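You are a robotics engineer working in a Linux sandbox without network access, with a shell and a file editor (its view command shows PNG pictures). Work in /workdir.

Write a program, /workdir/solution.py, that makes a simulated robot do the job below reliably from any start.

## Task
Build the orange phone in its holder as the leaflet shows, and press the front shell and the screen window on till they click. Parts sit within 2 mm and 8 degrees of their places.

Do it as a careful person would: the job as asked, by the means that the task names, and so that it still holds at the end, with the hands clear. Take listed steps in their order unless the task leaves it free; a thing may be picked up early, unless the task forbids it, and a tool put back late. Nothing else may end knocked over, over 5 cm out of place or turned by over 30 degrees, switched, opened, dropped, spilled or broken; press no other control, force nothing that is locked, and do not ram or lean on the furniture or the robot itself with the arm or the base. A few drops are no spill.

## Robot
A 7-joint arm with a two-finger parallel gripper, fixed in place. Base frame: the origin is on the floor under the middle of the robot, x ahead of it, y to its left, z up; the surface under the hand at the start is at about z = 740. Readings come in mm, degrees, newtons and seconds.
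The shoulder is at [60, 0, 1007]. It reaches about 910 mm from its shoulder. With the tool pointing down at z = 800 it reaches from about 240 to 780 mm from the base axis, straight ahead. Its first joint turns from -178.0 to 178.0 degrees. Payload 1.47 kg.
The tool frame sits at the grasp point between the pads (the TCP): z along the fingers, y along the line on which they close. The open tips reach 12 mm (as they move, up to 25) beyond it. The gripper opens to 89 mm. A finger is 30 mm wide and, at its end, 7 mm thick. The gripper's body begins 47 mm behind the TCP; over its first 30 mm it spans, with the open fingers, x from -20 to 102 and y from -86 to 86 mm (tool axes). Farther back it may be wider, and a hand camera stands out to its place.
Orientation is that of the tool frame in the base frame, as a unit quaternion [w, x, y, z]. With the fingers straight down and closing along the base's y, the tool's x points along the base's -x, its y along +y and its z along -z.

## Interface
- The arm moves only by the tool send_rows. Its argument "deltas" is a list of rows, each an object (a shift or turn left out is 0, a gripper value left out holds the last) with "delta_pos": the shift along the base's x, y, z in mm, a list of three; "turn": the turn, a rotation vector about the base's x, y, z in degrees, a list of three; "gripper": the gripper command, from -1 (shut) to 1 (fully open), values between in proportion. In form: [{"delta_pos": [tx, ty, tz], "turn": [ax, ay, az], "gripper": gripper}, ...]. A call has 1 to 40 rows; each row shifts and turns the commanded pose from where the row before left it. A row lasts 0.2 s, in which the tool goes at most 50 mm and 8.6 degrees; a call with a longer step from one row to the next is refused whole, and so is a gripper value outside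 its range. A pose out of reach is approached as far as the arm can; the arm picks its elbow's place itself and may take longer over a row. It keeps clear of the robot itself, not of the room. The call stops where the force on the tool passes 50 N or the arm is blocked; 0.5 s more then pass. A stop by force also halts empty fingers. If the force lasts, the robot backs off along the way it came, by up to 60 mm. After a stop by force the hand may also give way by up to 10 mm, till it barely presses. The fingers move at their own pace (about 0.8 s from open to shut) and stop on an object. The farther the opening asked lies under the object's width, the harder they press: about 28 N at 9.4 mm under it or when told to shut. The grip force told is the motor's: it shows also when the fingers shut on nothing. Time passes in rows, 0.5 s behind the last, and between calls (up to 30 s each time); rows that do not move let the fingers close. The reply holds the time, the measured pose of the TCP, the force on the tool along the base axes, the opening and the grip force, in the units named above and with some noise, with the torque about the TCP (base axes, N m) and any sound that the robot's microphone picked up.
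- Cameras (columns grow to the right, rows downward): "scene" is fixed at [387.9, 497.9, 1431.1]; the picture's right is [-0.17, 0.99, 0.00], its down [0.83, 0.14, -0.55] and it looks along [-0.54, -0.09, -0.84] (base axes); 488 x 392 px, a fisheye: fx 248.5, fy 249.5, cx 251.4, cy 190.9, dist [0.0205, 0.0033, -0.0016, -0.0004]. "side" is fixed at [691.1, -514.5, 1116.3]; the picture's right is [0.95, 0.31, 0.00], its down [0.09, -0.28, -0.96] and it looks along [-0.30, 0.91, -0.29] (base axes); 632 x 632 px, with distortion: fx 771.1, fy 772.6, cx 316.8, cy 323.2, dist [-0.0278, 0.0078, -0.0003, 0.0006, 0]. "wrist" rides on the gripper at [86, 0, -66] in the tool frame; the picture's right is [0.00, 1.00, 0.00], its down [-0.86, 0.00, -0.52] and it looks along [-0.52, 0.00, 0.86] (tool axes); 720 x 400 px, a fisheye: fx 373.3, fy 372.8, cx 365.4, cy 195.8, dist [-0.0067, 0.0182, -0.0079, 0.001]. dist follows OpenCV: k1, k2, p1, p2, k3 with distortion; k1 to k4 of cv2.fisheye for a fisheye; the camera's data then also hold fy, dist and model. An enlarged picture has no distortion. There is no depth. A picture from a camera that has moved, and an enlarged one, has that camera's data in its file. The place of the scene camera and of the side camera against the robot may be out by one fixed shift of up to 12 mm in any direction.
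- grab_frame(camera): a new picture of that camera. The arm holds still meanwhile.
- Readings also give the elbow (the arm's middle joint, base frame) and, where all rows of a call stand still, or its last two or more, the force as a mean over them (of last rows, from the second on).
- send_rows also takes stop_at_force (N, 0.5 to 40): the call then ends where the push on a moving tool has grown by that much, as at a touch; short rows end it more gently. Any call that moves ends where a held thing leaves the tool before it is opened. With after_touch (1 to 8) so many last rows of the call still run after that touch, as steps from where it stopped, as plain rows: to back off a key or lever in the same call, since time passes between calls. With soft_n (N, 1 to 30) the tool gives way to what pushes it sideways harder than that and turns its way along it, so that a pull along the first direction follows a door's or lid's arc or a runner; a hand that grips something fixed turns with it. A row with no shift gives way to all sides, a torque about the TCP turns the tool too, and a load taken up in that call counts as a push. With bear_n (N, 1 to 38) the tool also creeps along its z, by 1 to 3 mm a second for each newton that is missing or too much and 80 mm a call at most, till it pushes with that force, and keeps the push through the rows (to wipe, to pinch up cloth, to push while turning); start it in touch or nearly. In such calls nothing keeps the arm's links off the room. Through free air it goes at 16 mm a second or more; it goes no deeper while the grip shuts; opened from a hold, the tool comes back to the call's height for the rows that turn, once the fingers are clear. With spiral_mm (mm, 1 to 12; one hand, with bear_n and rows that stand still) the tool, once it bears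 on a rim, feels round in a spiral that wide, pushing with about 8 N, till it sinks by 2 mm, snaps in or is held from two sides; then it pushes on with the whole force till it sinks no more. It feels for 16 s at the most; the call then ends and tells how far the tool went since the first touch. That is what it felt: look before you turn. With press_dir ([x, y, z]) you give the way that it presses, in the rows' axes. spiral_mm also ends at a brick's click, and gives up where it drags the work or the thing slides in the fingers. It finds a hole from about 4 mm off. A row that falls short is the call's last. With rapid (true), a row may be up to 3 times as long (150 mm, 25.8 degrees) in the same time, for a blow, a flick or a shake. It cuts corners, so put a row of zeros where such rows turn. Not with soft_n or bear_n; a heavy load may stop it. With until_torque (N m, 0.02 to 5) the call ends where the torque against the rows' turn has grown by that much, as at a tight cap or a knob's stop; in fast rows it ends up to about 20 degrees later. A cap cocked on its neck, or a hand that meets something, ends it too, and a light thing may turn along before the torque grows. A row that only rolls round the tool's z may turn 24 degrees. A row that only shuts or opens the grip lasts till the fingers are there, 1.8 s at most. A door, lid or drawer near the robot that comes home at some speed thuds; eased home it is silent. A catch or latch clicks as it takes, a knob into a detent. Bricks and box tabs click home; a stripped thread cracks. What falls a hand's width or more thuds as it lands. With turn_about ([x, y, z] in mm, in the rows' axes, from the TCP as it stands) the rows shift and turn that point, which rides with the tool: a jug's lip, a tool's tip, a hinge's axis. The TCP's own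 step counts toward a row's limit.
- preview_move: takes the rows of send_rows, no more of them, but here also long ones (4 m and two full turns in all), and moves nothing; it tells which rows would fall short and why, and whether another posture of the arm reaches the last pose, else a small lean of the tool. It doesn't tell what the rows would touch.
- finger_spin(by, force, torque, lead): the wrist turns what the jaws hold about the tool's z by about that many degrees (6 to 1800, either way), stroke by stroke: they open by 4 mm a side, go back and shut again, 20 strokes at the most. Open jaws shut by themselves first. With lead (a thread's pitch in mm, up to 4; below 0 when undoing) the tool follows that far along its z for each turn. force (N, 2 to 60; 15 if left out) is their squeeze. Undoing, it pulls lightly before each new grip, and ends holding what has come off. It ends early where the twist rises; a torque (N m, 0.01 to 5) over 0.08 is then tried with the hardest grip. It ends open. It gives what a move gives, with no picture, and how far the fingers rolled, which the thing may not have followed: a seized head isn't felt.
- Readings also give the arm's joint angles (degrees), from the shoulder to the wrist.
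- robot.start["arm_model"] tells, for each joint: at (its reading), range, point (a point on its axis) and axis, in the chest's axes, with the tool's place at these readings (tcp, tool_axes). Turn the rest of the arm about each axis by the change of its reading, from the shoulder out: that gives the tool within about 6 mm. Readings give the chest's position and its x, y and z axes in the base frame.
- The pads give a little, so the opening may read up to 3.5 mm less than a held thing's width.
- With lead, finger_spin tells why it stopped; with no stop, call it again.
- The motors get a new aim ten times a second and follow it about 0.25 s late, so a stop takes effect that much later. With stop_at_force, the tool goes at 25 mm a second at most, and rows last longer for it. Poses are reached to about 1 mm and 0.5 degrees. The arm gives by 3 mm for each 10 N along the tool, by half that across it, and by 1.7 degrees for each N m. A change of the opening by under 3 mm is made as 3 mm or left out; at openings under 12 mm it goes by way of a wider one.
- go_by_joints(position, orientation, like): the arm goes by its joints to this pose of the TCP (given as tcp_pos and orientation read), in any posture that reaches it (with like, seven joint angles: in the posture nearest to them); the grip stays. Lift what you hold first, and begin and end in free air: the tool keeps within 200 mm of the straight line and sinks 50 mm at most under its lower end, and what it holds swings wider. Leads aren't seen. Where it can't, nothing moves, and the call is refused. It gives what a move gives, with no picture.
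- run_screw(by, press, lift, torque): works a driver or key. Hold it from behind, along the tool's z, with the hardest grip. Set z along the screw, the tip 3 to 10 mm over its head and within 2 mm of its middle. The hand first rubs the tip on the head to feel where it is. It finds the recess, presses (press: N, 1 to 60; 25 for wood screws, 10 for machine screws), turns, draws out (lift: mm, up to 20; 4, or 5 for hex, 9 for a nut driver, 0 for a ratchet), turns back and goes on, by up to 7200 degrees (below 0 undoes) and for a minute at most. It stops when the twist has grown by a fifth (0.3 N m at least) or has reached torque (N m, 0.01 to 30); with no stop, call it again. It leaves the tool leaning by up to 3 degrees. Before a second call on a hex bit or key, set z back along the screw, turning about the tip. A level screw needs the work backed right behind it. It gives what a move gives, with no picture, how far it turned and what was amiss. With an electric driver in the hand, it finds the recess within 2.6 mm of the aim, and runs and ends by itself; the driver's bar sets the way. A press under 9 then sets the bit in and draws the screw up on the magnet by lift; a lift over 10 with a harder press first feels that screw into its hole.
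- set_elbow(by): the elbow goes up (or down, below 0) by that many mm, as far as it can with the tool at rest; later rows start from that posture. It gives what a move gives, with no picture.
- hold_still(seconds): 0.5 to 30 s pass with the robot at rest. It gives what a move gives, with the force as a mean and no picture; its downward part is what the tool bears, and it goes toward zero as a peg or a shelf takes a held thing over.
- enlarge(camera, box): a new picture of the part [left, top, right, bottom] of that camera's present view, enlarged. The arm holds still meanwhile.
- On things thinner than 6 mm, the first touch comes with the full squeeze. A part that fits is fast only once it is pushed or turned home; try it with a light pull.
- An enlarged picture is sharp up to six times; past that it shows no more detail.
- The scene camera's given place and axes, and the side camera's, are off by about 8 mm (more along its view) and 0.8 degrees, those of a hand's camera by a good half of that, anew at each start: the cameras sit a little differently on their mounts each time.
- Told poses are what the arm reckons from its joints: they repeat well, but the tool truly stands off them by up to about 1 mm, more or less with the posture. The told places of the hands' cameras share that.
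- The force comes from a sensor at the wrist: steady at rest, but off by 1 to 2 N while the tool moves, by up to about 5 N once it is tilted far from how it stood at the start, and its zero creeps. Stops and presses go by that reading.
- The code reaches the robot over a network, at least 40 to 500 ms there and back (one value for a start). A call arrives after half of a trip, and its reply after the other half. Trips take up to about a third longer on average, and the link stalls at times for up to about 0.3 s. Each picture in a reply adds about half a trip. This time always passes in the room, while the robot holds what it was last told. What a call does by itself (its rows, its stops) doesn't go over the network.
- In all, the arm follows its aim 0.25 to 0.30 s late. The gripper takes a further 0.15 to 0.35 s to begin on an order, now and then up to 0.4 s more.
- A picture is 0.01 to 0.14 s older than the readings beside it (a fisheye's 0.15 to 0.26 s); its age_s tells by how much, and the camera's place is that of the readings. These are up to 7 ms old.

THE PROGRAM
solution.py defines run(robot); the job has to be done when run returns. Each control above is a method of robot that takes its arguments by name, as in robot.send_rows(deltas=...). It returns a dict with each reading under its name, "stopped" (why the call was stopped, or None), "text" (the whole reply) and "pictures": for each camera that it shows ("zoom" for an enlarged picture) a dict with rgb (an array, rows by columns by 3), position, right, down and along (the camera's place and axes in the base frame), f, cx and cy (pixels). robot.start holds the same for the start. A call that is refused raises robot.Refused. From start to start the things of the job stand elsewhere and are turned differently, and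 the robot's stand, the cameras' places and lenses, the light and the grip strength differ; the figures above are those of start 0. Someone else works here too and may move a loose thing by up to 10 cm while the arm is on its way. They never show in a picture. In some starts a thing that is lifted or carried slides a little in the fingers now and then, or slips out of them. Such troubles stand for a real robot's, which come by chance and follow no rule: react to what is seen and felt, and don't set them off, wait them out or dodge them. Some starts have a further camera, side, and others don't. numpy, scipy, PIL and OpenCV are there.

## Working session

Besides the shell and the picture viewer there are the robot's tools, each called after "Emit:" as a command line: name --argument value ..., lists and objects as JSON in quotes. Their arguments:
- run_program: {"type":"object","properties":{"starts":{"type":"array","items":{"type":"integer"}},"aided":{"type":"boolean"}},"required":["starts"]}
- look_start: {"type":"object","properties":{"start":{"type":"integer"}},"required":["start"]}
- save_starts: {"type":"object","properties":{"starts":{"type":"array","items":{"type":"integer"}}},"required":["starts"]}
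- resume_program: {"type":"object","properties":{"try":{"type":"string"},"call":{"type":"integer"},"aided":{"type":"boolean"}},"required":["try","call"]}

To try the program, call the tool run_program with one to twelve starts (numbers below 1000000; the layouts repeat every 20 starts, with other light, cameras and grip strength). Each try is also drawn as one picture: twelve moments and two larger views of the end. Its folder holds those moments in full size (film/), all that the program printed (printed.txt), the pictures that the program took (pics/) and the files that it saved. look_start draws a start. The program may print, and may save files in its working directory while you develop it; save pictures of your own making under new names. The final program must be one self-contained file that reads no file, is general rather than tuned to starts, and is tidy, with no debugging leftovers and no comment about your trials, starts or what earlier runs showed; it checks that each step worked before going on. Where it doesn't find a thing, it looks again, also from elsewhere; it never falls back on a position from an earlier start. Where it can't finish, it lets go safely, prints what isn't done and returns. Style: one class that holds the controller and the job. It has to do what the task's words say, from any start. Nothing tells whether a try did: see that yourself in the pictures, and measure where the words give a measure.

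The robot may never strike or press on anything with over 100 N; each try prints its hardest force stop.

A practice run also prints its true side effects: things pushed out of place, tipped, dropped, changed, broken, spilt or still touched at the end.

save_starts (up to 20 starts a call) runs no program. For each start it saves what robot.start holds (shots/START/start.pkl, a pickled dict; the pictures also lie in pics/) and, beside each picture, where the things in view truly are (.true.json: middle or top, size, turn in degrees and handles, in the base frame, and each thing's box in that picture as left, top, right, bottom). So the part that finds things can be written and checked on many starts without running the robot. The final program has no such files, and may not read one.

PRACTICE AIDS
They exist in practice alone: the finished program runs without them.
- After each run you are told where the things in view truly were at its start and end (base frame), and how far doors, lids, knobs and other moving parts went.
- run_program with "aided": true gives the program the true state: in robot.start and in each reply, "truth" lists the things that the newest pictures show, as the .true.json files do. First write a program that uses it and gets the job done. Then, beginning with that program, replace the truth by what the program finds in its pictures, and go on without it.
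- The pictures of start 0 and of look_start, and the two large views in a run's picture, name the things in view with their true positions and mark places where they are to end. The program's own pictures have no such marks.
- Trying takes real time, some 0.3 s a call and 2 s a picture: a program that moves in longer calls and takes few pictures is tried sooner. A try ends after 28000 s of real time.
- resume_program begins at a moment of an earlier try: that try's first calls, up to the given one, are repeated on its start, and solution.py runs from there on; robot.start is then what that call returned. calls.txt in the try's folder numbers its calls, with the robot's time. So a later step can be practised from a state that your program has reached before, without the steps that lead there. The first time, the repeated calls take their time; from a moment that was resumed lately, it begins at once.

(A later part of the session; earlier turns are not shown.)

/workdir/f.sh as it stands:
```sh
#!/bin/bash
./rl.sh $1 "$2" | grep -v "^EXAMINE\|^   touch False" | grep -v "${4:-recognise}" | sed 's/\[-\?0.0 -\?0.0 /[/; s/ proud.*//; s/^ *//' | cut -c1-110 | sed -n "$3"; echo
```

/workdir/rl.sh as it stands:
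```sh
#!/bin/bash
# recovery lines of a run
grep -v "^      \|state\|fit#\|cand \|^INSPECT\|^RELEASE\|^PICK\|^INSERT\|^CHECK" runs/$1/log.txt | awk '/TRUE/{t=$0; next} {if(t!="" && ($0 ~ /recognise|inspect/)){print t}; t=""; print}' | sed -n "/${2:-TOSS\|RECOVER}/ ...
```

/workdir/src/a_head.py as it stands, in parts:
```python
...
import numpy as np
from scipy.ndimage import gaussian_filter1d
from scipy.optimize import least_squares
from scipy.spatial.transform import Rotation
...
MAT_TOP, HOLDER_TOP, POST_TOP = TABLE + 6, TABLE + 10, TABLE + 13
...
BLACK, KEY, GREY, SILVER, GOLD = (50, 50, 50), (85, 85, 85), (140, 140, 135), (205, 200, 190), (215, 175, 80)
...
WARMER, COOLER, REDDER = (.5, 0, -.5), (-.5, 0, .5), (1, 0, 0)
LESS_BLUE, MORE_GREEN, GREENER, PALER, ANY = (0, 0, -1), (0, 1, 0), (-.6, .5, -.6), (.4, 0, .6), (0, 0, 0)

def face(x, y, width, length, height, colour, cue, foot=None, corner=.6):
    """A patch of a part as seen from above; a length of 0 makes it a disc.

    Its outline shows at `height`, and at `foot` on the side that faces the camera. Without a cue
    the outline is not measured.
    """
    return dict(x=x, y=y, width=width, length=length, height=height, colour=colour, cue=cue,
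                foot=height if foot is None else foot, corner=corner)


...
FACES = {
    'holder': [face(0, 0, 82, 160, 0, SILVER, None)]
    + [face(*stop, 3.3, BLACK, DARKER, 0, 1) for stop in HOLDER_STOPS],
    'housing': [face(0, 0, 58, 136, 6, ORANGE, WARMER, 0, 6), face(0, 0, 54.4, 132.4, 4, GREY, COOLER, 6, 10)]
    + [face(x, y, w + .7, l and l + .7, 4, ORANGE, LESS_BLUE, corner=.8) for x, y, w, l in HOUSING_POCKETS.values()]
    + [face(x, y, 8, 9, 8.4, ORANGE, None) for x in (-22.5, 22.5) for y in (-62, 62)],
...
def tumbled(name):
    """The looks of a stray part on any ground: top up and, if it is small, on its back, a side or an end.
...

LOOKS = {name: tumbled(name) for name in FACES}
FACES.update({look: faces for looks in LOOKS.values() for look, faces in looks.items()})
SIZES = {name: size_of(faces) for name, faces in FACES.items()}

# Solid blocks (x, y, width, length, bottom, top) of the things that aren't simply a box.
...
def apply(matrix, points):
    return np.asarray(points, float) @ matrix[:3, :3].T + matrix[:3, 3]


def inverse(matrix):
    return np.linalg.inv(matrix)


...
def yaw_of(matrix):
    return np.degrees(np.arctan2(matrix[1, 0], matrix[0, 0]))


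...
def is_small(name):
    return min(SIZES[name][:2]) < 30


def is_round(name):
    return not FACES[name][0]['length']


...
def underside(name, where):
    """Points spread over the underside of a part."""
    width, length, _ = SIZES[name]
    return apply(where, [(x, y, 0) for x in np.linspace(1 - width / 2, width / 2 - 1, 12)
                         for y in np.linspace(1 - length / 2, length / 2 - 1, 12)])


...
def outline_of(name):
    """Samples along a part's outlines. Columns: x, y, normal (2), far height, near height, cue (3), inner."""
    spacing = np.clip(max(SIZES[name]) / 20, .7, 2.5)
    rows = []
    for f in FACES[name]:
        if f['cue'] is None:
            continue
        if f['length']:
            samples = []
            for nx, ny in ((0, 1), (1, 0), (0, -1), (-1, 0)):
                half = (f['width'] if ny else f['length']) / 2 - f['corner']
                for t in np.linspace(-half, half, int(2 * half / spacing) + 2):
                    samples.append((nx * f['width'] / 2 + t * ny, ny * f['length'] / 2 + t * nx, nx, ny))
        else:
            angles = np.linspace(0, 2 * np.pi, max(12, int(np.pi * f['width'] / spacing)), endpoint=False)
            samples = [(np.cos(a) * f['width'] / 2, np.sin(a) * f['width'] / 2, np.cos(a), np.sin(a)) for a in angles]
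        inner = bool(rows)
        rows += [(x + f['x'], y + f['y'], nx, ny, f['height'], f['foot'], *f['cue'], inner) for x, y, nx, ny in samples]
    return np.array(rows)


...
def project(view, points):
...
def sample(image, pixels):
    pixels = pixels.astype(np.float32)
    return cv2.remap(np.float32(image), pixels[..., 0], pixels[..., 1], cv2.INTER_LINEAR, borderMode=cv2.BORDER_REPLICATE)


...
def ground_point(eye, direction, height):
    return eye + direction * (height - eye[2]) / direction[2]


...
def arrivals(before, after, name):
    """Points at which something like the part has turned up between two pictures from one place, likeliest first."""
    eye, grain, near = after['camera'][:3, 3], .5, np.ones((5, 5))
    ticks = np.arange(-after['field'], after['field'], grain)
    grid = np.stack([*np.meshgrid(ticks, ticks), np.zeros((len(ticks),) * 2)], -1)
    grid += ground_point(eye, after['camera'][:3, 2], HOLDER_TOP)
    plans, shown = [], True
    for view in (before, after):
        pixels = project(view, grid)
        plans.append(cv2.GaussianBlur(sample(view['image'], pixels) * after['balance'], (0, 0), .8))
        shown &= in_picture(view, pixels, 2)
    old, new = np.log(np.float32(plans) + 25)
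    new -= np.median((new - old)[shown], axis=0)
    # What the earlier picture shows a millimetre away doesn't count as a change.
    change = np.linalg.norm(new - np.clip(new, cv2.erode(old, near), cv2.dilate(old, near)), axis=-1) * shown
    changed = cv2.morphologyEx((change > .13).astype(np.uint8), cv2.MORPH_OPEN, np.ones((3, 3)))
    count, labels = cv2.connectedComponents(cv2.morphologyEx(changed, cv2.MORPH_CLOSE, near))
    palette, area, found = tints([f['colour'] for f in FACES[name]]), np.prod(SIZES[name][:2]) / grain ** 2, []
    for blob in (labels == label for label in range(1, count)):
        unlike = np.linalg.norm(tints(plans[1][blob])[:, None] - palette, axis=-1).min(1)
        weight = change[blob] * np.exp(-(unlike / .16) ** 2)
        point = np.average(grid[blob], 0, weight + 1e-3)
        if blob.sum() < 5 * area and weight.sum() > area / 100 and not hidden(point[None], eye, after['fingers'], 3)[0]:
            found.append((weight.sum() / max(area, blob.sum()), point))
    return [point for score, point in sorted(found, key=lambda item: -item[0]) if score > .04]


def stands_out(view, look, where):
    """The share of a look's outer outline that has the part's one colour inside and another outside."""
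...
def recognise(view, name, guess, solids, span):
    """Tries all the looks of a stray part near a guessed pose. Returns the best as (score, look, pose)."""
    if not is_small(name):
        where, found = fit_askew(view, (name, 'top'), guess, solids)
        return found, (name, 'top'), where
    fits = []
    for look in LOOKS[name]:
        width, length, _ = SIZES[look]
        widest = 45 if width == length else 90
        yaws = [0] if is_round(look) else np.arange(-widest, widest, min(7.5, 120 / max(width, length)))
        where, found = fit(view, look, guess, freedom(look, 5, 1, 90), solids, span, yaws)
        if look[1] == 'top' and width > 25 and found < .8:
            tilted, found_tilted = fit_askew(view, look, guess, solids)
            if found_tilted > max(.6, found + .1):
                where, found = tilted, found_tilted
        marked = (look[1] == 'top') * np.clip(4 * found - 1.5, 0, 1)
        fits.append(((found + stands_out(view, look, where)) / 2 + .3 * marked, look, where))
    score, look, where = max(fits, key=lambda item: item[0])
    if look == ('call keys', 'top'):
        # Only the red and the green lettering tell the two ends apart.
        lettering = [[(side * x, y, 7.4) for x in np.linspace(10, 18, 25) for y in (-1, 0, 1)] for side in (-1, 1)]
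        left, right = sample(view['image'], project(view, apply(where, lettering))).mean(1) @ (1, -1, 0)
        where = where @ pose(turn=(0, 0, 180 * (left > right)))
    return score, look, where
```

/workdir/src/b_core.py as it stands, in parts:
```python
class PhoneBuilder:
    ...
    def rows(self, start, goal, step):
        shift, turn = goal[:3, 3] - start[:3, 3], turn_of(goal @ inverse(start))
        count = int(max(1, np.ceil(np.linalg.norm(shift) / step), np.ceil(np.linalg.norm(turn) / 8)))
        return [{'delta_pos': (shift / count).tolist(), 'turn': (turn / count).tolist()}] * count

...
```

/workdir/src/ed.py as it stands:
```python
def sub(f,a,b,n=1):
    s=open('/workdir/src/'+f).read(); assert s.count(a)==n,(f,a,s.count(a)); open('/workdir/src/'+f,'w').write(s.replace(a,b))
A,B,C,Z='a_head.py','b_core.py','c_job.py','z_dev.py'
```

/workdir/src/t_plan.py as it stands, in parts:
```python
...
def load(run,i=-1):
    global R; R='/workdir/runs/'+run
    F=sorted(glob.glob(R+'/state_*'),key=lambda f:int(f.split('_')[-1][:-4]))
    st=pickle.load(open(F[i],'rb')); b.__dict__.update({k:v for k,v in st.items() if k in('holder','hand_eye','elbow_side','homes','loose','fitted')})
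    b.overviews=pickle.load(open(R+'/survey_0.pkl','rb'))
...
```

View /workdir/v/a.png

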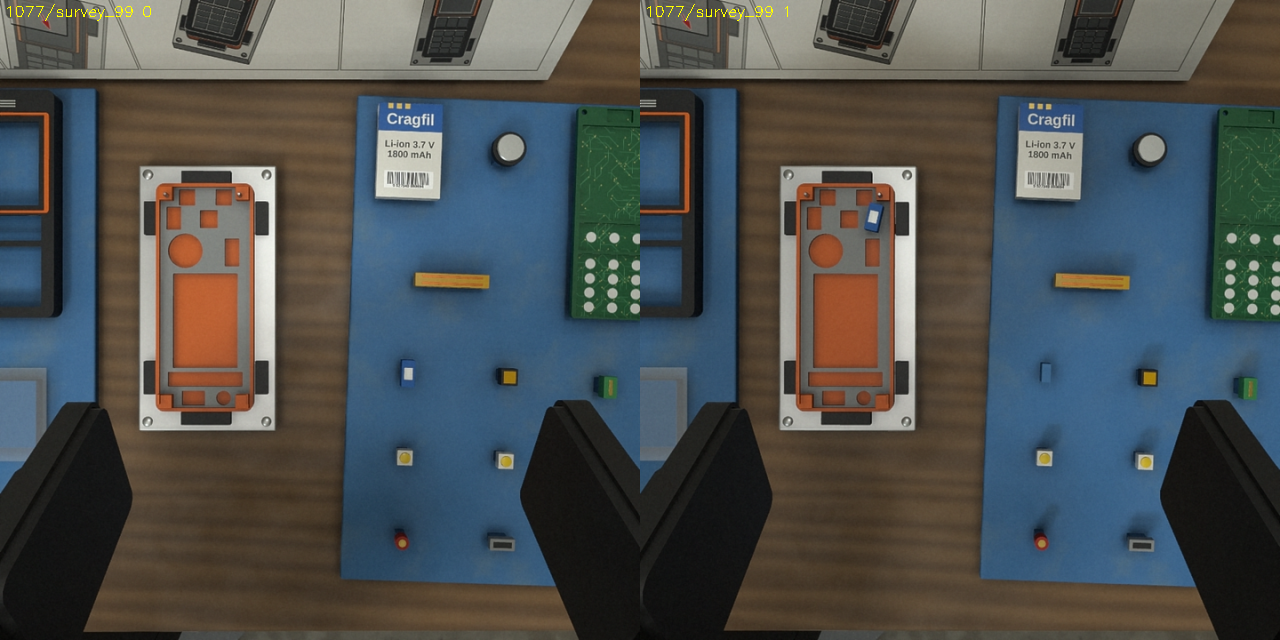

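```bash
cd /workdir && cat > /tmp/t.py <<'E'
import pickle
exec(open('/workdir/src/a_head.py').read())
np.set_printoptions(precision=2,suppress=True)
a,b=pickle.load(open('runs/030_start1077/survey_99.pkl','rb'))
for v in (a,b): print(v['camera'],v['centre'],v['focal'],v['fitted'],v['image'].shape)
st=pickle.load(open(sorted(__import__('glob').glob('runs/030_start1077/state_*'))[0],'rb'))
print([apply(inverse(st['holder']),p) for p in arrivals(a,b,'motor')])
eye, grain, near = b['camera'][:3, 3], .5, np.ones((5, 5))
ticks = np.arange(-200,200, grain)
grid = np.stack([*np.meshgrid(ticks, ticks), np.zeros((len(ticks),) * 2)], -1)
grid += ground_point(eye, b['camera'][:3, 2], HOLDER_TOP)
P=[sample(v['image'],project(v,grid)) for v in (a,b)]
cv2.imwrite('v/a.png',np.hstack([P[1],np.clip(128+3*(P[1]-P[0]),0,255)])[:,:,::-1])
E
python /tmp/t.py; grep -n "^      9[0-9] \|^      8[0-9] \|^      7[0-9] " runs/030_start1077/log.txt | cut -c1-160
```

```text
[[   0.71   -0.7     0.01  575.09]
 [  -0.7    -0.71   -0.    140.03]
 [   0.01   -0.     -1.   1039.83]
 [   0.      0.      0.      1.  ]] [359.9 350.4] [535.7 535.7] {'housing'} (720, 720, 3)
[[   0.71   -0.7     0.    575.57]
 [  -0.7    -0.71   -0.    140.7 ]
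 [   0.01    0.     -1.   1039.55]
 [   0.      0.      0.      1.  ]] [359.9 350.4] [535.7 535.7] {'housing'} (720, 720, 3)
[array([126.93,  76.32,  -0.1 ]), array([125.58,  97.74,  -0.1 ]), array([66.21, 65.06, -0.09]), array([122.79, -46.7 ,  -0.08]), array([-113.96,  -74.92,   -0.06]), array([133.24, 164.94,  -0.11])]
122:      70 send t=178.5 p=[535.5, 196.4, 793.9] F=[0.3, -0.6, 0.1] o=64.1   
125:      71 send t=179.5 p=[535.6, 196.5, 801.7] F=[0.4, 0.1, 0.0] o=64.1   
126:      72 send t=183.3 p=[534.5, 194.6, 794.9] F=[0.1, -0.3, 0.2] o=88.8 [-47, 40, 57, 132, -81, 11, 30]  
130:      74 send t=185.7 p=[534.7, 194.6, 792.8] F=[0.4, 0.0, -0.2] o=0.0   
131:      75 send t=187.2 p=[534.7, 194.4, 784.9] F=[0.1, -0.3, -0.1] o=0.0   
132:      76 send t=190.5 p=[534.6, 194.6, 780.5] F=[0.2, -0.4, 0.8] o=0.0  T13 
134:      77 send t=192.2 p=[534.9, 194.8, 796.9] F=[0.4, -0.3, 0.2] o=0.0   
139:      78 send t=195.8 p=[550.7, 112.8, 946.6] F=[0.3, -0.3, 0.0] o=88.8 [-86, 47, 98, 134, -50, 35, -3]  
142:      80 send t=199.6 p=[555.3, 113.1, 805.2] F=[-0.4, -0.2, 0.1] o=88.8 [-63, 43, 67, 132, -64, 21, 7]  
145:      82 send t=203.1 p=[588.7, 78.2, 805.1] F=[0.2, -0.1, 0.1] o=88.8 [-64, 48, 66, 126, -63, 26, 0]  
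150:      84 send t=205.0 p=[589.6, 78.3, 801.1] F=[0.2, -0.3, 0.3] o=18.0   
151:      85 send t=206.2 p=[590.0, 77.7, 794.0] F=[0.1, -0.2, 0.6] o=18.0   
152:      86 send t=213.9 p=[589.2, 77.5, 775.1] F=[0.2, -0.6, 0.7] o=18.0  T34 
155:      87 send t=216.7 p=[589.1, 77.9, 784.5] F=[0.2, -0.3, 0.0] o=18.0 [-61, 49, 62, 126, -65, 23, 1]  
156:      88 send t=218.6 p=[588.8, 77.9, 786.0] F=[0.4, -0.2, 0.0] o=18.0   
157:      89 send t=220.6 p=[589.3, 77.1, 785.0] F=[0.1, -0.1, 0.4] o=18.0   
158:      90 send t=222.0 p=[589.2, 77.1, 785.0] F=[0.2, 0.0, 0.0] o=7.9   
159:      91 send t=224.6 p=[588.8, 77.7, 800.0] F=[0.4, -0.6, 0.1] o=7.9   
163:      92 send t=228.7 p=[567.8, 207.0, 801.2] F=[0.1, -0.5, 0.1] o=7.9 [-59, 68, 71, 132, -154, 32, 89]  
164:      93 send t=230.1 p=[567.8, 206.8, 801.1] F=[0.2, -0.6, 0.2] o=16.1   
166:      94 send t=231.5 p=[567.8, 206.9, 801.1] F=[0.4, -0.6, -0.1] o=22.1   
167:      95 send t=233.1 p=[567.5, 206.9, 818.8] F=[0.7, -0.3, 0.1] o=22.1   
170:      96 send t=234.3 p=[566.8, 207.1, 859.8] F=[0.2, -0.2, 0.1] o=22.1   
171:      97 go_b t=235.6 p=[567.4, 207.4, 859.6] F=[0.7, -0.3, 0.1] o=22.1 [-57, 45, 73, 131, -151, 21, 106]  
172:      98 send t=240.0 p=[551.1, 113.1, 946.4] F=[0.2, -0.1, 0.0] o=88.8 [-16, 17, 18, 102, -156, -41, 120]  [ WARN:0@1.163] global loadsave.cpp:1063 imwrite_ Unsupported depth image for selected encoder is fallbacked to CV_8U.
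```

View /workdir/v/a.png

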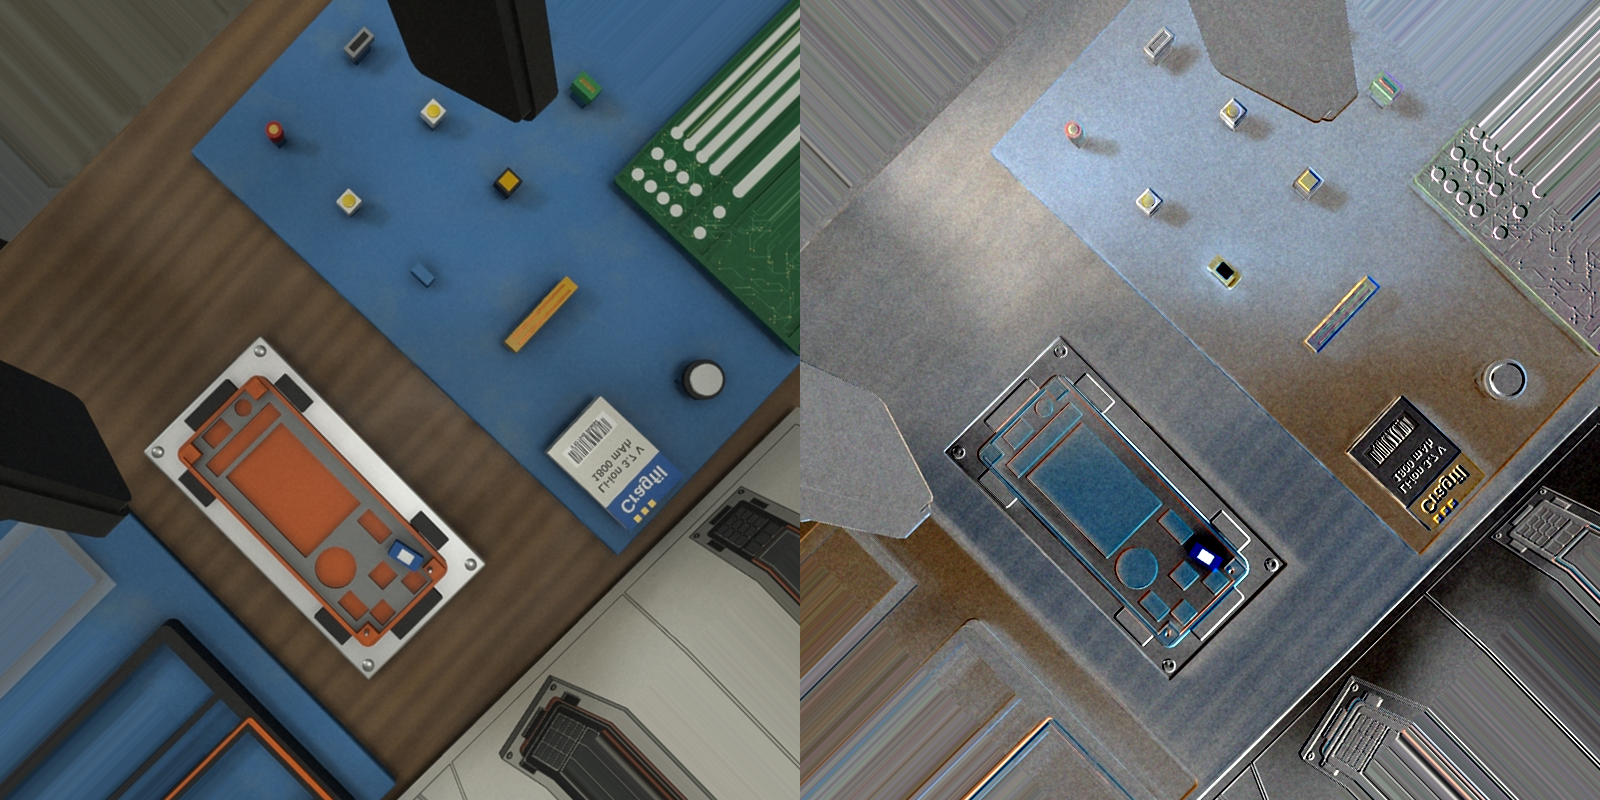

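```bash
cd /workdir && cat t_arr3.py; ls runs/*/survey_[1-9]*.pkl | wc -l; awk '/TOSS earph/{f=1} f' runs/030_start1079/log.txt | grep -v "TRUE\|state" | sed -n '76,100p' | cut -c1-190
```

```text
exec(open('t_arr.py').read().split("if __name__")[0])
T=[]
for run,a,b,i in (('025_start89',35,199,3),('024_start77',37,208,3),('025_start91',39,299,0)):
    A,B=load(run,a),load(run,b); B=B[:2]+B[3:]; before,after=A[i],B[i]
    eye=after['camera'][:3,3]; ticks=np.arange(-200,200,.5); grid=np.stack([*np.meshgrid(ticks,ticks),np.zeros((800,800))],-1)+ground_point(eye,after['camera'][:3,2],750)
    P=[cv2.GaussianBlur(sample(v['image'],project(v,grid))*after['balance'],(0,0),1) for v in(before,after)]
    ch=np.log((P[1]+12)/(P[0]+12)); print(np.median(ch,axis=(0,1)), np.linalg.norm(before['camera'][:3,3]-eye))
    T.append(np.vstack([P[0],P[1],np.clip(128+200*ch,0,255)]))
cv2.imwrite('v/a.png',cv2.resize(np.hstack(T)[:,:,::-1],None,fx=.62,fy=.62,interpolation=cv2.INTER_AREA))
422
      277 send t=685.7 p=[378.4, 358.0, 939.3] F=[-0.3, 0.3, -0.3] o=88.7 [-53, 47, 106, 140, -77, 45, 56]  
   arrivals#278 ['[-265.76 29.37]', '[66.09 83.93]']
EXAMINE [-264.46 29.49 -4.28][0.00 0.00 0.00] 3.5
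      279 send t=689.8 p=[232.7, 476.4, 815.8] F=[-0.2, 0.5, -0.5] o=88.7 [0, 40, 75, 134, -97, 45, 98]  
   fit#113 earphone connector/top f=0.05 d=[-3.90 -0.32 -2.05] [-0.00 -0.00 10.91] at [-268.36 29.17 -6.33] [0.00 0.00 10.91]
   fit#114 earphone connector/back f=0.71 d=[-3.90 -0.34 -1.89] [0.00 -0.00 -79.07] at [-268.36 29.15 -6.18] [0.00 0.00 -79.07]
   fit#115 earphone connector/side f=0.54 d=[-2.86 0.13 -0.01] [0.00 -0.00 -79.20] at [-267.32 29.62 -4.29] [0.00 0.00 -79.20]
   fit#116 earphone connector/end f=0.55 d=[-3.34 -3.51 0.08] [0.00 -0.00 10.28] at [-267.80 25.98 -4.20] [0.00 0.00 10.28]
   recognise 0.85 back [-268.36 29.15 -6.18][0.00 0.00 -79.07]
      281 send t=693.4 p=[264.6, 444.8, 815.9] F=[-0.1, 0.5, -0.7] o=88.7 [-10, 37, 76, 138, -99, 40, 95]  
   fit#117 earphone connector/back f=0.66 d=[-0.12 -2.12 -0.00] [-0.00 0.00 -0.26] at [-270.46 28.87 -6.18] [0.00 0.00 -79.34]
   examine ('back', '[-268.17 28.98 1.33][0.00 0.00 -79.07]')
RESCUE ('earphone connector', 'back') [-268.17 28.98 1.33][0.00 0.00 -79.07] 0
      283 send t=696.9 p=[240.1, 458.7, 940.4] F=[-0.3, 0.3, -0.6] o=88.7 [-27, 35, 106, 136, -74, 49, 79]  
   grips [(0, 20, 0, '0.5'), (90, 20, 0, '0.5'), (0, 32, 0, '0.5'), (90, 32, 0, '0.5'), (0, 45, 0, '0.5')]
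      285 send t=705.3 p=[262.3, 505.7, 794.8] F=[-0.4, 0.3, -0.7] o=19.7 [32, 46, 54, 100, -58, 73, 143]  
      286 send t=711.1 p=[262.7, 505.6, 779.8] F=[-0.3, 0.2, -0.6] o=19.7   
   touch False tip 0.84 proud -7.16
      287 send t=713.2 p=[262.8, 505.5, 781.2] F=[-0.3, 0.6, -0.6] o=19.7   
      288 send t=715.0 p=[262.7, 505.7, 780.0] F=[-0.3, 0.5, -0.4] o=19.7   
      289 send t=716.8 p=[263.1, 506.2, 781.1] F=[-0.5, 0.4, -0.7] o=19.7   
      290 send t=718.7 p=[263.1, 506.2, 781.2] F=[-0.7, 0.6, -0.9] o=19.7   
      291 send t=720.5 p=[262.7, 506.5, 780.0] F=[-0.5, 0.5, -0.7] o=19.7   
      292 send t=722.4 p=[263.2, 505.9, 781.1] F=[-0.5, 0.8, -0.7] o=19.7   
      293 send t=724.2 p=[263.1, 505.8, 780.0] F=[-0.5, 0.5, -0.8] o=19.7   
```

```bash
cd /workdir && ./f.sh 030_start1079 "TOSS earpiece" 1,32p xxx;  awk '/TOSS earpiece/{f=1} f' runs/030_start1079/log.txt | grep -v "TRUE\|state" | sed -n '8,42p' | cut -c1-170
```

```text
TOSS earpiece [15.7 -5.1 0] -30
RECOVER earpiece
arrivals#550 ['[9.5 -19]']
TRUE [12.6 -19.9 11] yaw 9 tilt 169 [760.0, 765.0]
recognise 0.8 back [13.2 -19.3 8][8]
examine ('back', '[13.2 -19.3 11][8]')
RESCUE ('earpiece', 'back') [13.2 -19.3 11][8] 0
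grips [(0, 20, 0, '0.5'), (-180, 20, 0, '0.5'), (0, 32, 0, '0.5'), (0, 45, 0, '0.5'), (0, 10, 0, '0.5')]
TRUE [13.3 -19.2 11] yaw -0 tilt 180 [760.0, 764.0]
recognise 0.8 back [13.9 -19.0 10][-0]
examine ('back', '[13.9 -19.2 11][-0]')
RESCUE ('earpiece', 'back') [13.9 -19.2 11][-0] 1
grips [(0, 20, 0, '0.5'), (-180, 20, 0, '0.5'), (0, 32, 0, '0.5'), (-180, 32, 0, '0.5'), (0, 45, 0, '0.5')]
TRUE [11.9 -19.2 11] yaw -0 tilt 180 [760.0, 764.0]
recognise 0.7 back [12.3 -18.9 10][0]
examine ('back', '[12.3 -19.0 6][0]')
RESCUE ('earpiece', 'back') [12.3 -19.0 6][0] 2
drag False [12.3 -19.0 6][0]
grips []
TRUE [11.9 -19.2 11] yaw -0 tilt 180 [760.0, 764.0]
recognise 0.9 back [12.9 -19.2 7][0]
examine ('back', '[12.9 -19.3 11][0]')
RESCUE ('earpiece', 'back') [12.9 -19.3 11][0] 3
grips [(0, 20, 0, '0.5'), (-180, 20, 0, '0.5'), (0, 32, 0, '0.5'), (-180, 32, 0, '0.5'), (0, 45, 0, '0.5')]
TRUE [11.9 -19.2 11] yaw -0 tilt 180 [760.0, 764.0]
recognise 0.8 back [12.4 -19.1 11][0]
examine ('back', '[12.4 -19.2 11][0]')
RESCUE ('earpiece', 'back') [12.4 -19.2 11][0] 4
grips [(0, 20, 0, '0.5'), (-180, 20, 0, '0.5'), (0, 32, 0, '0.5'), (-180, 32, 0, '0.5'), (0, 45, 0, '0.5')]
TRUE [10.5 -19.2 11] yaw -0 tilt 180 [760.0, 764.0]
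recognise 0.8 back [11.0 -19.5 11][0]
examine ('back', '[11.0 -19.6 11][0]')

      549 send t=1348.4 p=[427.4, 169.9, 940.6] F=[-0.6, -0.1, -0.6] o=88.4 [-100, 52, 117, 154, -58, 36, 16]  
   arrivals#550 ['[9.56 -19.06]']
EXAMINE [13.73 -20.72 10.42][0.00 0.00 0.00] 3.5
      551 send t=1352.3 p=[394.6, 244.7, 830.8] F=[-0.9, -0.1, -0.4] o=88.4 [-64, 3, 84, 158, -59, -12, 35]  
   fit#243 earpiece/top f=0.16 d=[-0.47 1.40 -1.50] [-0.00 -0.00 8.63] at [13.27 -19.32 8.91] [0.00 0.00 8.63]
   fit#244 earpiece/back f=0.78 d=[-0.47 1.40 -1.51] [-0.00 -0.00 8.63] at [13.27 -19.32 8.91] [0.00 0.00 8.63]
   fit#245 earpiece/side f=0.57 d=[0.05 -0.17 0.01] [-0.00 -0.00 8.58] at [13.78 -20.89 10.42] [0.00 0.00 8.58]
   fit#246 earpiece/end f=0.53 d=[3.12 0.36 0.01] [-0.00 0.00 8.57] at [16.85 -20.36 10.43] [0.00 0.00 8.57]
   recognise 0.89 back [13.27 -19.32 8.91][0.00 0.00 8.63]
      553 send t=1354.1 p=[394.8, 244.4, 870.2] F=[-1.0, 0.1, -0.5] o=88.4   
      554 go_b t=1355.2 p=[395.1, 244.8, 869.7] F=[-0.7, -0.2, -0.5] o=88.4 [-78, 41, 101, 154, -85, 26, 48]  
      555 send t=1358.0 p=[426.2, 212.8, 830.3] F=[-0.7, 0.1, -0.6] o=88.4 [-72, 40, 85, 150, -95, 20, 48]  
   fit#247 earpiece/back f=0.52 d=[-0.00 -0.15 -0.00] [0.00 0.00 -0.20] at [13.28 -19.47 8.91] [0.00 0.00 8.43]
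   examine ('back', '[13.26 -19.39 11.40][0.00 0.00 8.63]')
RESCUE ('earpiece', 'back') [13.26 -19.39 11.40][0.00 0.00 8.63] 0
      557 send t=1361.7 p=[322.3, 342.1, 940.4] F=[-0.8, -0.1, -0.8] o=88.4 [-68, 39, 122, 150, -68, 38, 57]  
   grips [(0, 20, 0, '0.5'), (-180, 20, 0, '0.5'), (0, 32, 0, '0.5'), (0, 45, 0, '0.5'), (0, 10, 0, '0.5')]
      559 send t=1369.0 p=[427.2, 280.6, 803.6] F=[-0.7, 0.1, -0.6] o=21.8 [-46, 41, 75, 140, -75, 28, 33]  
      560 send t=1374.0 p=[426.6, 280.1, 790.1] F=[-0.6, 0.0, -0.7] o=21.8   
   touch False tip 10.86 proud -2.64
      561 send t=1376.1 p=[427.4, 280.9, 791.4] F=[-0.4, 0.0, -0.6] o=21.8   
      562 send t=1377.9 p=[427.3, 280.7, 791.2] F=[-1.0, -0.1, -0.6] o=21.8   
      563 send t=1379.4 p=[427.3, 280.8, 791.4] F=[-0.7, 0.2, -0.3] o=0.0   
RELEASE earpiece
      564 send t=1380.8 p=[426.7, 280.2, 809.1] F=[-1.0, -0.2, -1.1] o=0.0   
EXAMINE [13.26 -19.39 11.40][0.00 0.00 8.63] 8
      565 send t=1384.7 p=[395.4, 245.7, 831.4] F=[-0.7, 0.1, -0.5] o=88.4 [-66, 27, 86, 151, -96, 11, 62]  
   fit#248 earpiece/top f=0.10 d=[0.71 0.28 -0.63] [-0.00 -0.00 -8.72] at [13.93 -19.01 10.77] [0.00 0.00 -0.09]
   fit#249 earpiece/back f=0.63 d=[0.77 0.27 -0.44] [-0.00 -0.00 -8.71] at [13.99 -19.01 10.96] [0.00 0.00 -0.09]
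   fit#250 earpiece/side f=0.55 d=[0.71 -1.38 -0.00] [0.00 0.00 -8.76] at [14.17 -20.65 11.40] [0.00 0.00 -0.13]
   fit#251 earpiece/end f=0.63 d=[2.59 4.68 -0.02] [-0.00 0.00 -8.41] at [15.12 -14.38 11.38] [0.00 0.00 0.22]
   recognise 0.81 back [13.99 -19.01 10.96][0.00 0.00 -0.09]
      567 send t=1389.2 p=[426.9, 213.5, 831.6] F=[-0.7, 0.1, -0.5] o=88.4 [-69, 29, 82, 150, -90, 9, 48]  
   fit#252 earpiece/back f=0.65 d=[0.72 -0.43 -0.00] [-0.00 -0.00 -0.01] at [14.71 -19.44 10.96] [0.00 0.00 -0.10]
   examine ('back', '[13.99 -19.21 11.40][0.00 0.00 -0.09]')
```

```bash
cd /workdir && ./f.sh 030_start1076 "TOSS ringer" 1,40p xxx;  ./f.sh 030_start1074 "TOSS ringer" 1,22p xxx; for r in 1074 1076 1079; do grep -n "ringer/side" runs/030_start$r/log.txt | cut -c1-150 | head -8; done
```

```text
TOSS ringer [156.4 85.0 0] 55
RECOVER ringer
arrivals#165 ['[161.9 92]']
TRUE [161.9 92.3 -1] yaw -50 tilt 180 [746.0, 752.0]
recognise 1.0 back [161.7 92.2 -5][0]
examine ('back', '[161.7 92.3 -4][0]')
RESCUE ('ringer', 'back') [161.7 92.3 -4][0] 0
grips [(45, 45, 0, '1.8'), (30, 45, 0, '3.2')]
touch True part-seat [-217.1 -25.3 -6] [-0.1 -0.5 30]
TRUE [-229.1 2.7 -1] yaw -20 tilt 180 [746.0, 752.0]
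recognise 1.0 back [-228.6 2.7 -5][30]
examine ('back', '[-228.6 2.8 -4][30]')
RESCUE ('ringer', 'back') [-228.6 2.8 -4][30] 0
grips [(0, 20, 0, '0.5'), (15, 20, 0, '0.5'), (30, 20, 0, '0.5'), (45, 20, 0, '0.5'), (60, 20, 0, '0.5')]
touch True part-seat [-217.3 -24.5 -6] [-0.2 0.2 1]
TRUE [-228.4 4.8 -1] yaw -50 tilt 180 [746.0, 752.0]
recognise 1.0 back [-228.3 4.3 -5][1]
examine ('back', '[-228.3 4.2 -4][1]')
RESCUE ('ringer', 'back') [-228.3 4.2 -4][1] 1
grips [(0, 58, 88, '0.5'), (0, 20, 0, '0.5'), (15, 20, 0, '0.5'), (30, 20, 0, '0.5'), (45, 20, 0, '0.5')]
touch True part-seat [-216.9 -24.1 -6] [-0.1 -0.0 1]
TRUE [-228.4 4.8 -1] yaw -50 tilt 180 [746.0, 752.0]
recognise 1.0 back [-228.7 4.5 -5][1]
examine ('back', '[-228.6 4.4 -4][1]')
RESCUE ('ringer', 'back') [-228.6 4.4 -4][1] 2
touch True tip 1.1
drag True [-220.6 4.4 -4][1]
TRUE [-221.3 4.8 -1] yaw -50 tilt 180 [746.0, 752.0]
recognise 1.0 back [-221.2 4.3 -5][1]
examine ('back', '[-221.2 4.3 -4][1]')
RESCUE ('ringer', 'back') [-221.2 4.3 -4][1] 0
grips [(0, 58, 88, '0.5'), (0, 20, 0, '0.5'), (15, 20, 0, '0.5'), (30, 20, 0, '0.5'), (45, 20, 0, '0.5')]
touch True part-seat [-216.8 -25.5 8] [-80.1 44.7 -46]
TRUE [-224.9 4.1 5] yaw -58 tilt 90 [742.0, 770.0]
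recognise 0.3 side [-224.7 4.2 -5][-57]
examine None
TRUE [-224.9 4.1 5] yaw -58 tilt 90 [742.0, 770.0]
recognise 0.2 side [-224.8 4.2 -4][-58]
examine None
arrivals#262 ['[-223.1 3]']

TOSS ringer [82.5 71.0 0] 25
RECOVER ringer
arrivals#88 ['[55.5 75]', '[165.7 83]']
TRUE [53.9 75.2 -7] yaw 95 tilt 180 [740.0, 746.0]
recognise 0.8 back [54.0 75.5 -10][0]
examine ('back', '[54.0 75.5 -10][0]')
RESCUE ('ringer', 'back') [54.0 75.5 -10][0] 0
grips [(-60, 45, 0, '1.9')]
touch True part-seat [-214.5 -24.5 -6] [0.0 -0.3 91]
TRUE [-227.6 3.7 -1] yaw -175 tilt 180 [746.0, 752.0]
recognise 1.0 back [-227.8 4.0 -5][90]
examine ('back', '[-227.8 4.0 -4][90]')
RESCUE ('ringer', 'back') [-227.8 4.0 -4][90] 0
grips [(0, 58, 88, '0.5'), (0, 20, 0, '0.5'), (15, 20, 0, '0.5'), (30, 20, 0, '0.5'), (45, 20, 0, '0.5')]
touch True part-seat [-214.9 -24.8 8] [-79.2 44.4 -46]
TRUE [-223.4 5.2 5] yaw 119 tilt 90 [743.0, 769.0]
recognise 0.3 side [-224.3 6.3 -4][-60]
examine None
TRUE [-223.4 5.2 5] yaw 119 tilt 90 [743.0, 769.0]
recognise 0.3 side [-224.0 6.4 -4][-60]
examine None
arrivals#137 ['[-227.1 4]']

168:   fit#36 ringer/side f=0.20 d=[-3.20 2.39 0.34] [-0.00 -0.00 4.83] at [52.12 78.18 -9.82] [0.00 -0.00 4.83]
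200:   fit#40 ringer/side f=0.24 d=[6.35 2.09 0.04] [-0.00 0.00 -60.28] at [-228.91 10.76 -4.13] [0.00 -0.00 30.63]
233:   fit#44 ringer/side f=0.67 d=[-0.50 3.52 -0.47] [-0.00 -0.00 -2.01] at [-224.33 6.39 -4.63] [0.00 0.00 -60.74]
243:   fit#47 ringer/side f=0.54 d=[-0.42 3.78 0.08] [-0.00 -0.00 -2.14] at [-224.06 6.46 -4.09] [0.00 0.00 -60.87]
254:   fit#50 ringer/side f=0.65 d=[3.70 0.97 -0.55] [-0.00 0.00 -60.96] at [-223.42 5.02 -4.71] [0.00 0.00 -60.96]
268:   fit#53 ringer/side f=0.44 d=[3.09 2.33 -0.21] [0.00 0.00 84.60] at [166.80 85.04 2.62] [0.00 -0.00 84.60]
286:   fit#56 ringer/side f=0.41 d=[1.26 0.13 -0.01] [-0.00 0.00 -88.73] at [-120.76 -93.14 2.82] [0.00 0.00 -88.73]
294:   fit#59 ringer/side f=0.55 d=[-0.98 2.42 0.00] [-0.00 -0.00 1.09] at [-122.64 -59.83 2.84] [0.00 -0.00 1.09]
310:   fit#59 ringer/side f=0.25 d=[1.26 -1.51 -0.29] [0.00 0.00 -2.34] at [162.67 90.78 -5.11] [-0.00 -0.00 -2.34]
343:   fit#63 ringer/side f=0.27 d=[-1.64 6.11 -0.02] [-0.00 0.00 36.51] at [-233.31 7.33 -4.84] [-0.00 0.00 67.08]
378:   fit#67 ringer/side f=0.24 d=[-3.93 5.41 -0.02] [-0.00 -0.00 66.28] at [-232.99 9.07 -4.83] [-0.00 0.00 67.34]
410:   fit#71 ringer/side f=0.27 d=[-4.61 5.23 -0.02] [-0.00 -0.00 65.63] at [-233.26 9.25 -4.84] [-0.00 0.00 66.64]
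431:   fit#75 ringer/side f=0.24 d=[-4.45 5.70 0.07] [-0.00 -0.00 64.03] at [-225.23 10.08 -4.75] [-0.00 0.00 65.04]
460:   fit#79 ringer/side f=0.63 d=[0.59 4.00 -0.44] [-0.00 0.00 0.82] at [-224.75 4.23 -5.26] [-0.00 -0.00 -57.90]
468:   fit#82 ringer/side f=0.54 d=[0.56 3.92 -0.01] [-0.00 -0.00 0.33] at [-224.84 4.21 -4.82] [-0.00 -0.00 -58.39]
479:   fit#85 ringer/side f=0.56 d=[-0.91 -0.63 -0.03] [0.00 -0.00 -58.29] at [-224.08 3.26 -4.85] [-0.00 -0.00 -58.29]
167:   fit#36 ringer/side f=0.21 d=[-0.33 1.22 0.05] [-0.00 -0.00 -47.52] at [117.02 38.71 -4.24] [0.00 0.00 -47.52]
198:   fit#40 ringer/side f=0.29 d=[-4.73 4.13 -0.05] [-0.00 -0.00 66.38] at [-229.85 20.38 -4.33] [0.00 -0.00 67.45]
233:   fit#44 ringer/side f=0.29 d=[4.26 -0.32 0.14] [-0.00 0.00 -50.17] at [-224.05 12.79 -4.14] [0.00 0.00 -108.28]
267:   fit#48 ringer/side f=0.24 d=[-4.54 5.38 0.01] [-0.00 -0.00 60.21] at [-230.57 21.68 -4.28] [0.00 -0.00 61.58]
295:   fit#52 ringer/side f=0.64 d=[-0.14 3.76 -0.49] [-0.00 0.00 -0.84] at [-222.08 18.89 -4.77] [0.00 0.00 -59.11]
303:   fit#55 ringer/side f=0.53 d=[1.17 5.08 -0.02] [-0.00 0.00 -0.94] at [-220.28 18.48 -4.31] [0.00 0.00 -59.21]
314:   fit#58 ringer/side f=0.66 d=[3.27 1.12 -0.46] [-0.00 0.00 -58.82] at [-221.92 17.79 -4.75] [0.00 0.00 -58.82]
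326:   fit#61 ringer/side f=0.45 d=[-3.32 3.66 0.00] [-0.00 -0.00 0.10] at [173.92 81.15 2.72] [0.00 0.00 0.10]
```

```bash
cd /workdir/src && for f in a_head b_core c_job z_dev; do cp $f.py $f.030; done; cat > /tmp/e.py <<'E'
from ed import *
sub(A,'''def face(x, y, width, length, height, colour, cue, foot=None, corner=.6):
    """A patch of a part as seen from above; a length of 0 makes it a disc.

    Its outline shows at `height`, and at `foot` on the side that faces the camera. Without a cue
    the outline is not measured.
    """
    return dict(x=x, y=y, width=width, length=length, height=height, colour=colour, cue=cue,
                foot=height if foot is None else foot, corner=corner)
''','''def face(x, y, width, length, height, colour, cue, foot=None, corner=.6, wheel=False):
    """A patch of a part as seen from above; a length of 0 makes it a disc, and a wheel is a disc on its rim.

    Its outline shows at `height`, and at `foot` on the side that faces the camera. Without a cue
    the outline is not measured.
    """
    return dict(x=x, y=y, width=width, length=length, height=height, colour=colour, cue=cue,
                foot=height if foot is None else foot, corner=corner, wheel=wheel)
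''')
sub(A,'''LOOKS = {name: tumbled(name) for name in FACES}
''','''LOOKS = {name: tumbled(name) for name in FACES}
LOOKS['ringer']['ringer', 'side'] = [face(0, 0, 20, 5.8, 20, BLACK, None), face(0, 1.1, 20, 3.6, 10, BLACK, ANY, wheel=True),
                                     face(0, -1.8, 15.1, 2.2, 10, SILVER, REDDER, corner=.4, wheel=True)]
''')
sub(A,'''        rows += [(x + f['x'], y + f['y'], nx, ny, f['height'], f['foot'], *f['cue'], inner) for x, y, nx, ny in samples]
''','''        for x, y, nx, ny in samples:
            bulge = np.sqrt(f['width'] ** 2 / 4 - x ** 2) if f['wheel'] and ny else 0
            rows.append((x + f['x'], y + f['y'], nx, ny, f['height'] + bulge, f['foot'] - bulge, *f['cue'], inner))
''')
sub(A,'''        widest = 45 if width == length else 90
''','''        widest = 180 if look == ('ringer', 'side') else 45 if width == length else 90
''')
sub(A,'''    new -= np.median((new - old)[shown], axis=0)
''','''    # The arm's shadow changes broad areas.
    window = int(2.5 * min(SIZES[name][:2]) + 24) // 4
    shade = median_filter((new - old)[4::8, 4::8], (window, window, 1))
    new -= cv2.resize(shade, new.shape[:2])
''')
sub(A,'import gaussian_filter1d','import gaussian_filter1d, median_filter')
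sub(A,'import least_squares','import least_squares, linprog')
sub(A,'''    width, length, _ = SIZES[name]
    return apply(where, [(x, y, 0) for x in np.linspace(1 - width / 2, width / 2 - 1, 12)
                         for y in np.linspace(1 - length / 2, length / 2 - 1, 12)])
''','''    across, along = np.array(SIZES[name][:2]) / 2 - (1 if is_small(name) else 2.5)
    return apply(where, [(x, y, 0) for x in np.linspace(-across, across, int(across) + 3)
                         for y in np.linspace(-along, along, int(along) + 3) if not is_round(name) or np.hypot(x, y) <= across])
''')
E
PYTHONPATH=. python /tmp/e.py; cat > /tmp/t.py <<'E'
import pickle,glob,time,re
exec(open('/workdir/src/a_head.py').read())
np.set_printoptions(precision=1,suppress=True)
T=[]
for run,ks in (('1074',(40,44,47,50)),('1076',(75,79,82,85)),('1079',(52,55,58))):
    R='/workdir/runs/030_start'+run
    for k in ks:
        f=pickle.load(open(R+'/fit%04d.pkl'%k,'rb')); v=f['view']; v['image']=cv2.imread(R+'/img%04d.jpg'%v['id'])[:,:,::-1].astype(np.float32)
        s,look,w=recognise(v,'ringer',f['guess'],f['solids'],f['span']); D=inverse(f['guess'])@w
        print(run,k,'%.2f'%s,look,D[:3,3],yaw_of(D),stands_out(v,look,w))
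        c=project(v,apply(w,(0,0,10))); A=np.array([[3,0,150-3*c[0]],[0,3,150-3*c[1]]]); t=cv2.warpAffine(v['image'][:,:,::-1].astype(np.uint8),A,(300,300),flags=2)
        ol=outline_of(look); near=((apply(inverse(w),v['camera'][:3,3])[:2]-ol[:,:2])*ol[:,2:4]).sum(1)>0
        for p in project(v,apply(w,np.c_[ol[:,:2],np.where(near,ol[:,5],ol[:,4])]))@A[:,:2].T+A[:,2]: cv2.circle(t,tuple((p*4).astype(int).tolist()),4,(0,255,0),-1,shift=2)
        T.append(t)
T.append(T[0]*0); cv2.imwrite('/workdir/v/a.png',np.vstack([np.hstack(T[i:i+4]) for i in (0,4,8)]))
E
python /tmp/t.py
```

```text
1074 40 1.00 ('ringer', 'back') [-0.4  1.2 -0.9] 2.349362084405827e-09 1.0
1074 44 0.72 ('ringer', 'side') [ 0.3  3.1 -0.2] -1.4986104854123732 0.9791666666666666
1074 47 0.67 ('ringer', 'side') [0.4 3.5 0.1] -2.056106030483153 0.9583333333333334
1074 50 0.71 ('ringer', 'side') [ 3.2  1.2 -0.2] -61.01738508023291 0.9791666666666666
1076 75 1.00 ('ringer', 'back') [-0.5 -0.1 -0.6] 1.5361129427088517e-09 1.0
1076 79 0.71 ('ringer', 'side') [1.2 3.6 0. ] 1.4044232310654694 0.9375
1076 82 0.70 ('ringer', 'side') [1.3 3.6 0.2] 1.1091446176173354 0.9583333333333334
1076 85 0.48 ('ringer', 'side') [-1.9 -0.4 -0.2] -58.15196419413368 0.9375
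1079 52 0.74 ('ringer', 'side') [ 0.4  3.3 -0.2] 0.8341335421683578 0.9583333333333334
1079 55 0.69 ('ringer', 'side') [0.4 3.3 0.1] 0.04848617407764664 0.9583333333333334
1079 58 0.72 ('ringer', 'side') [2.6 1.5 0.3] -58.910312621621635 0.9583333333333334
```

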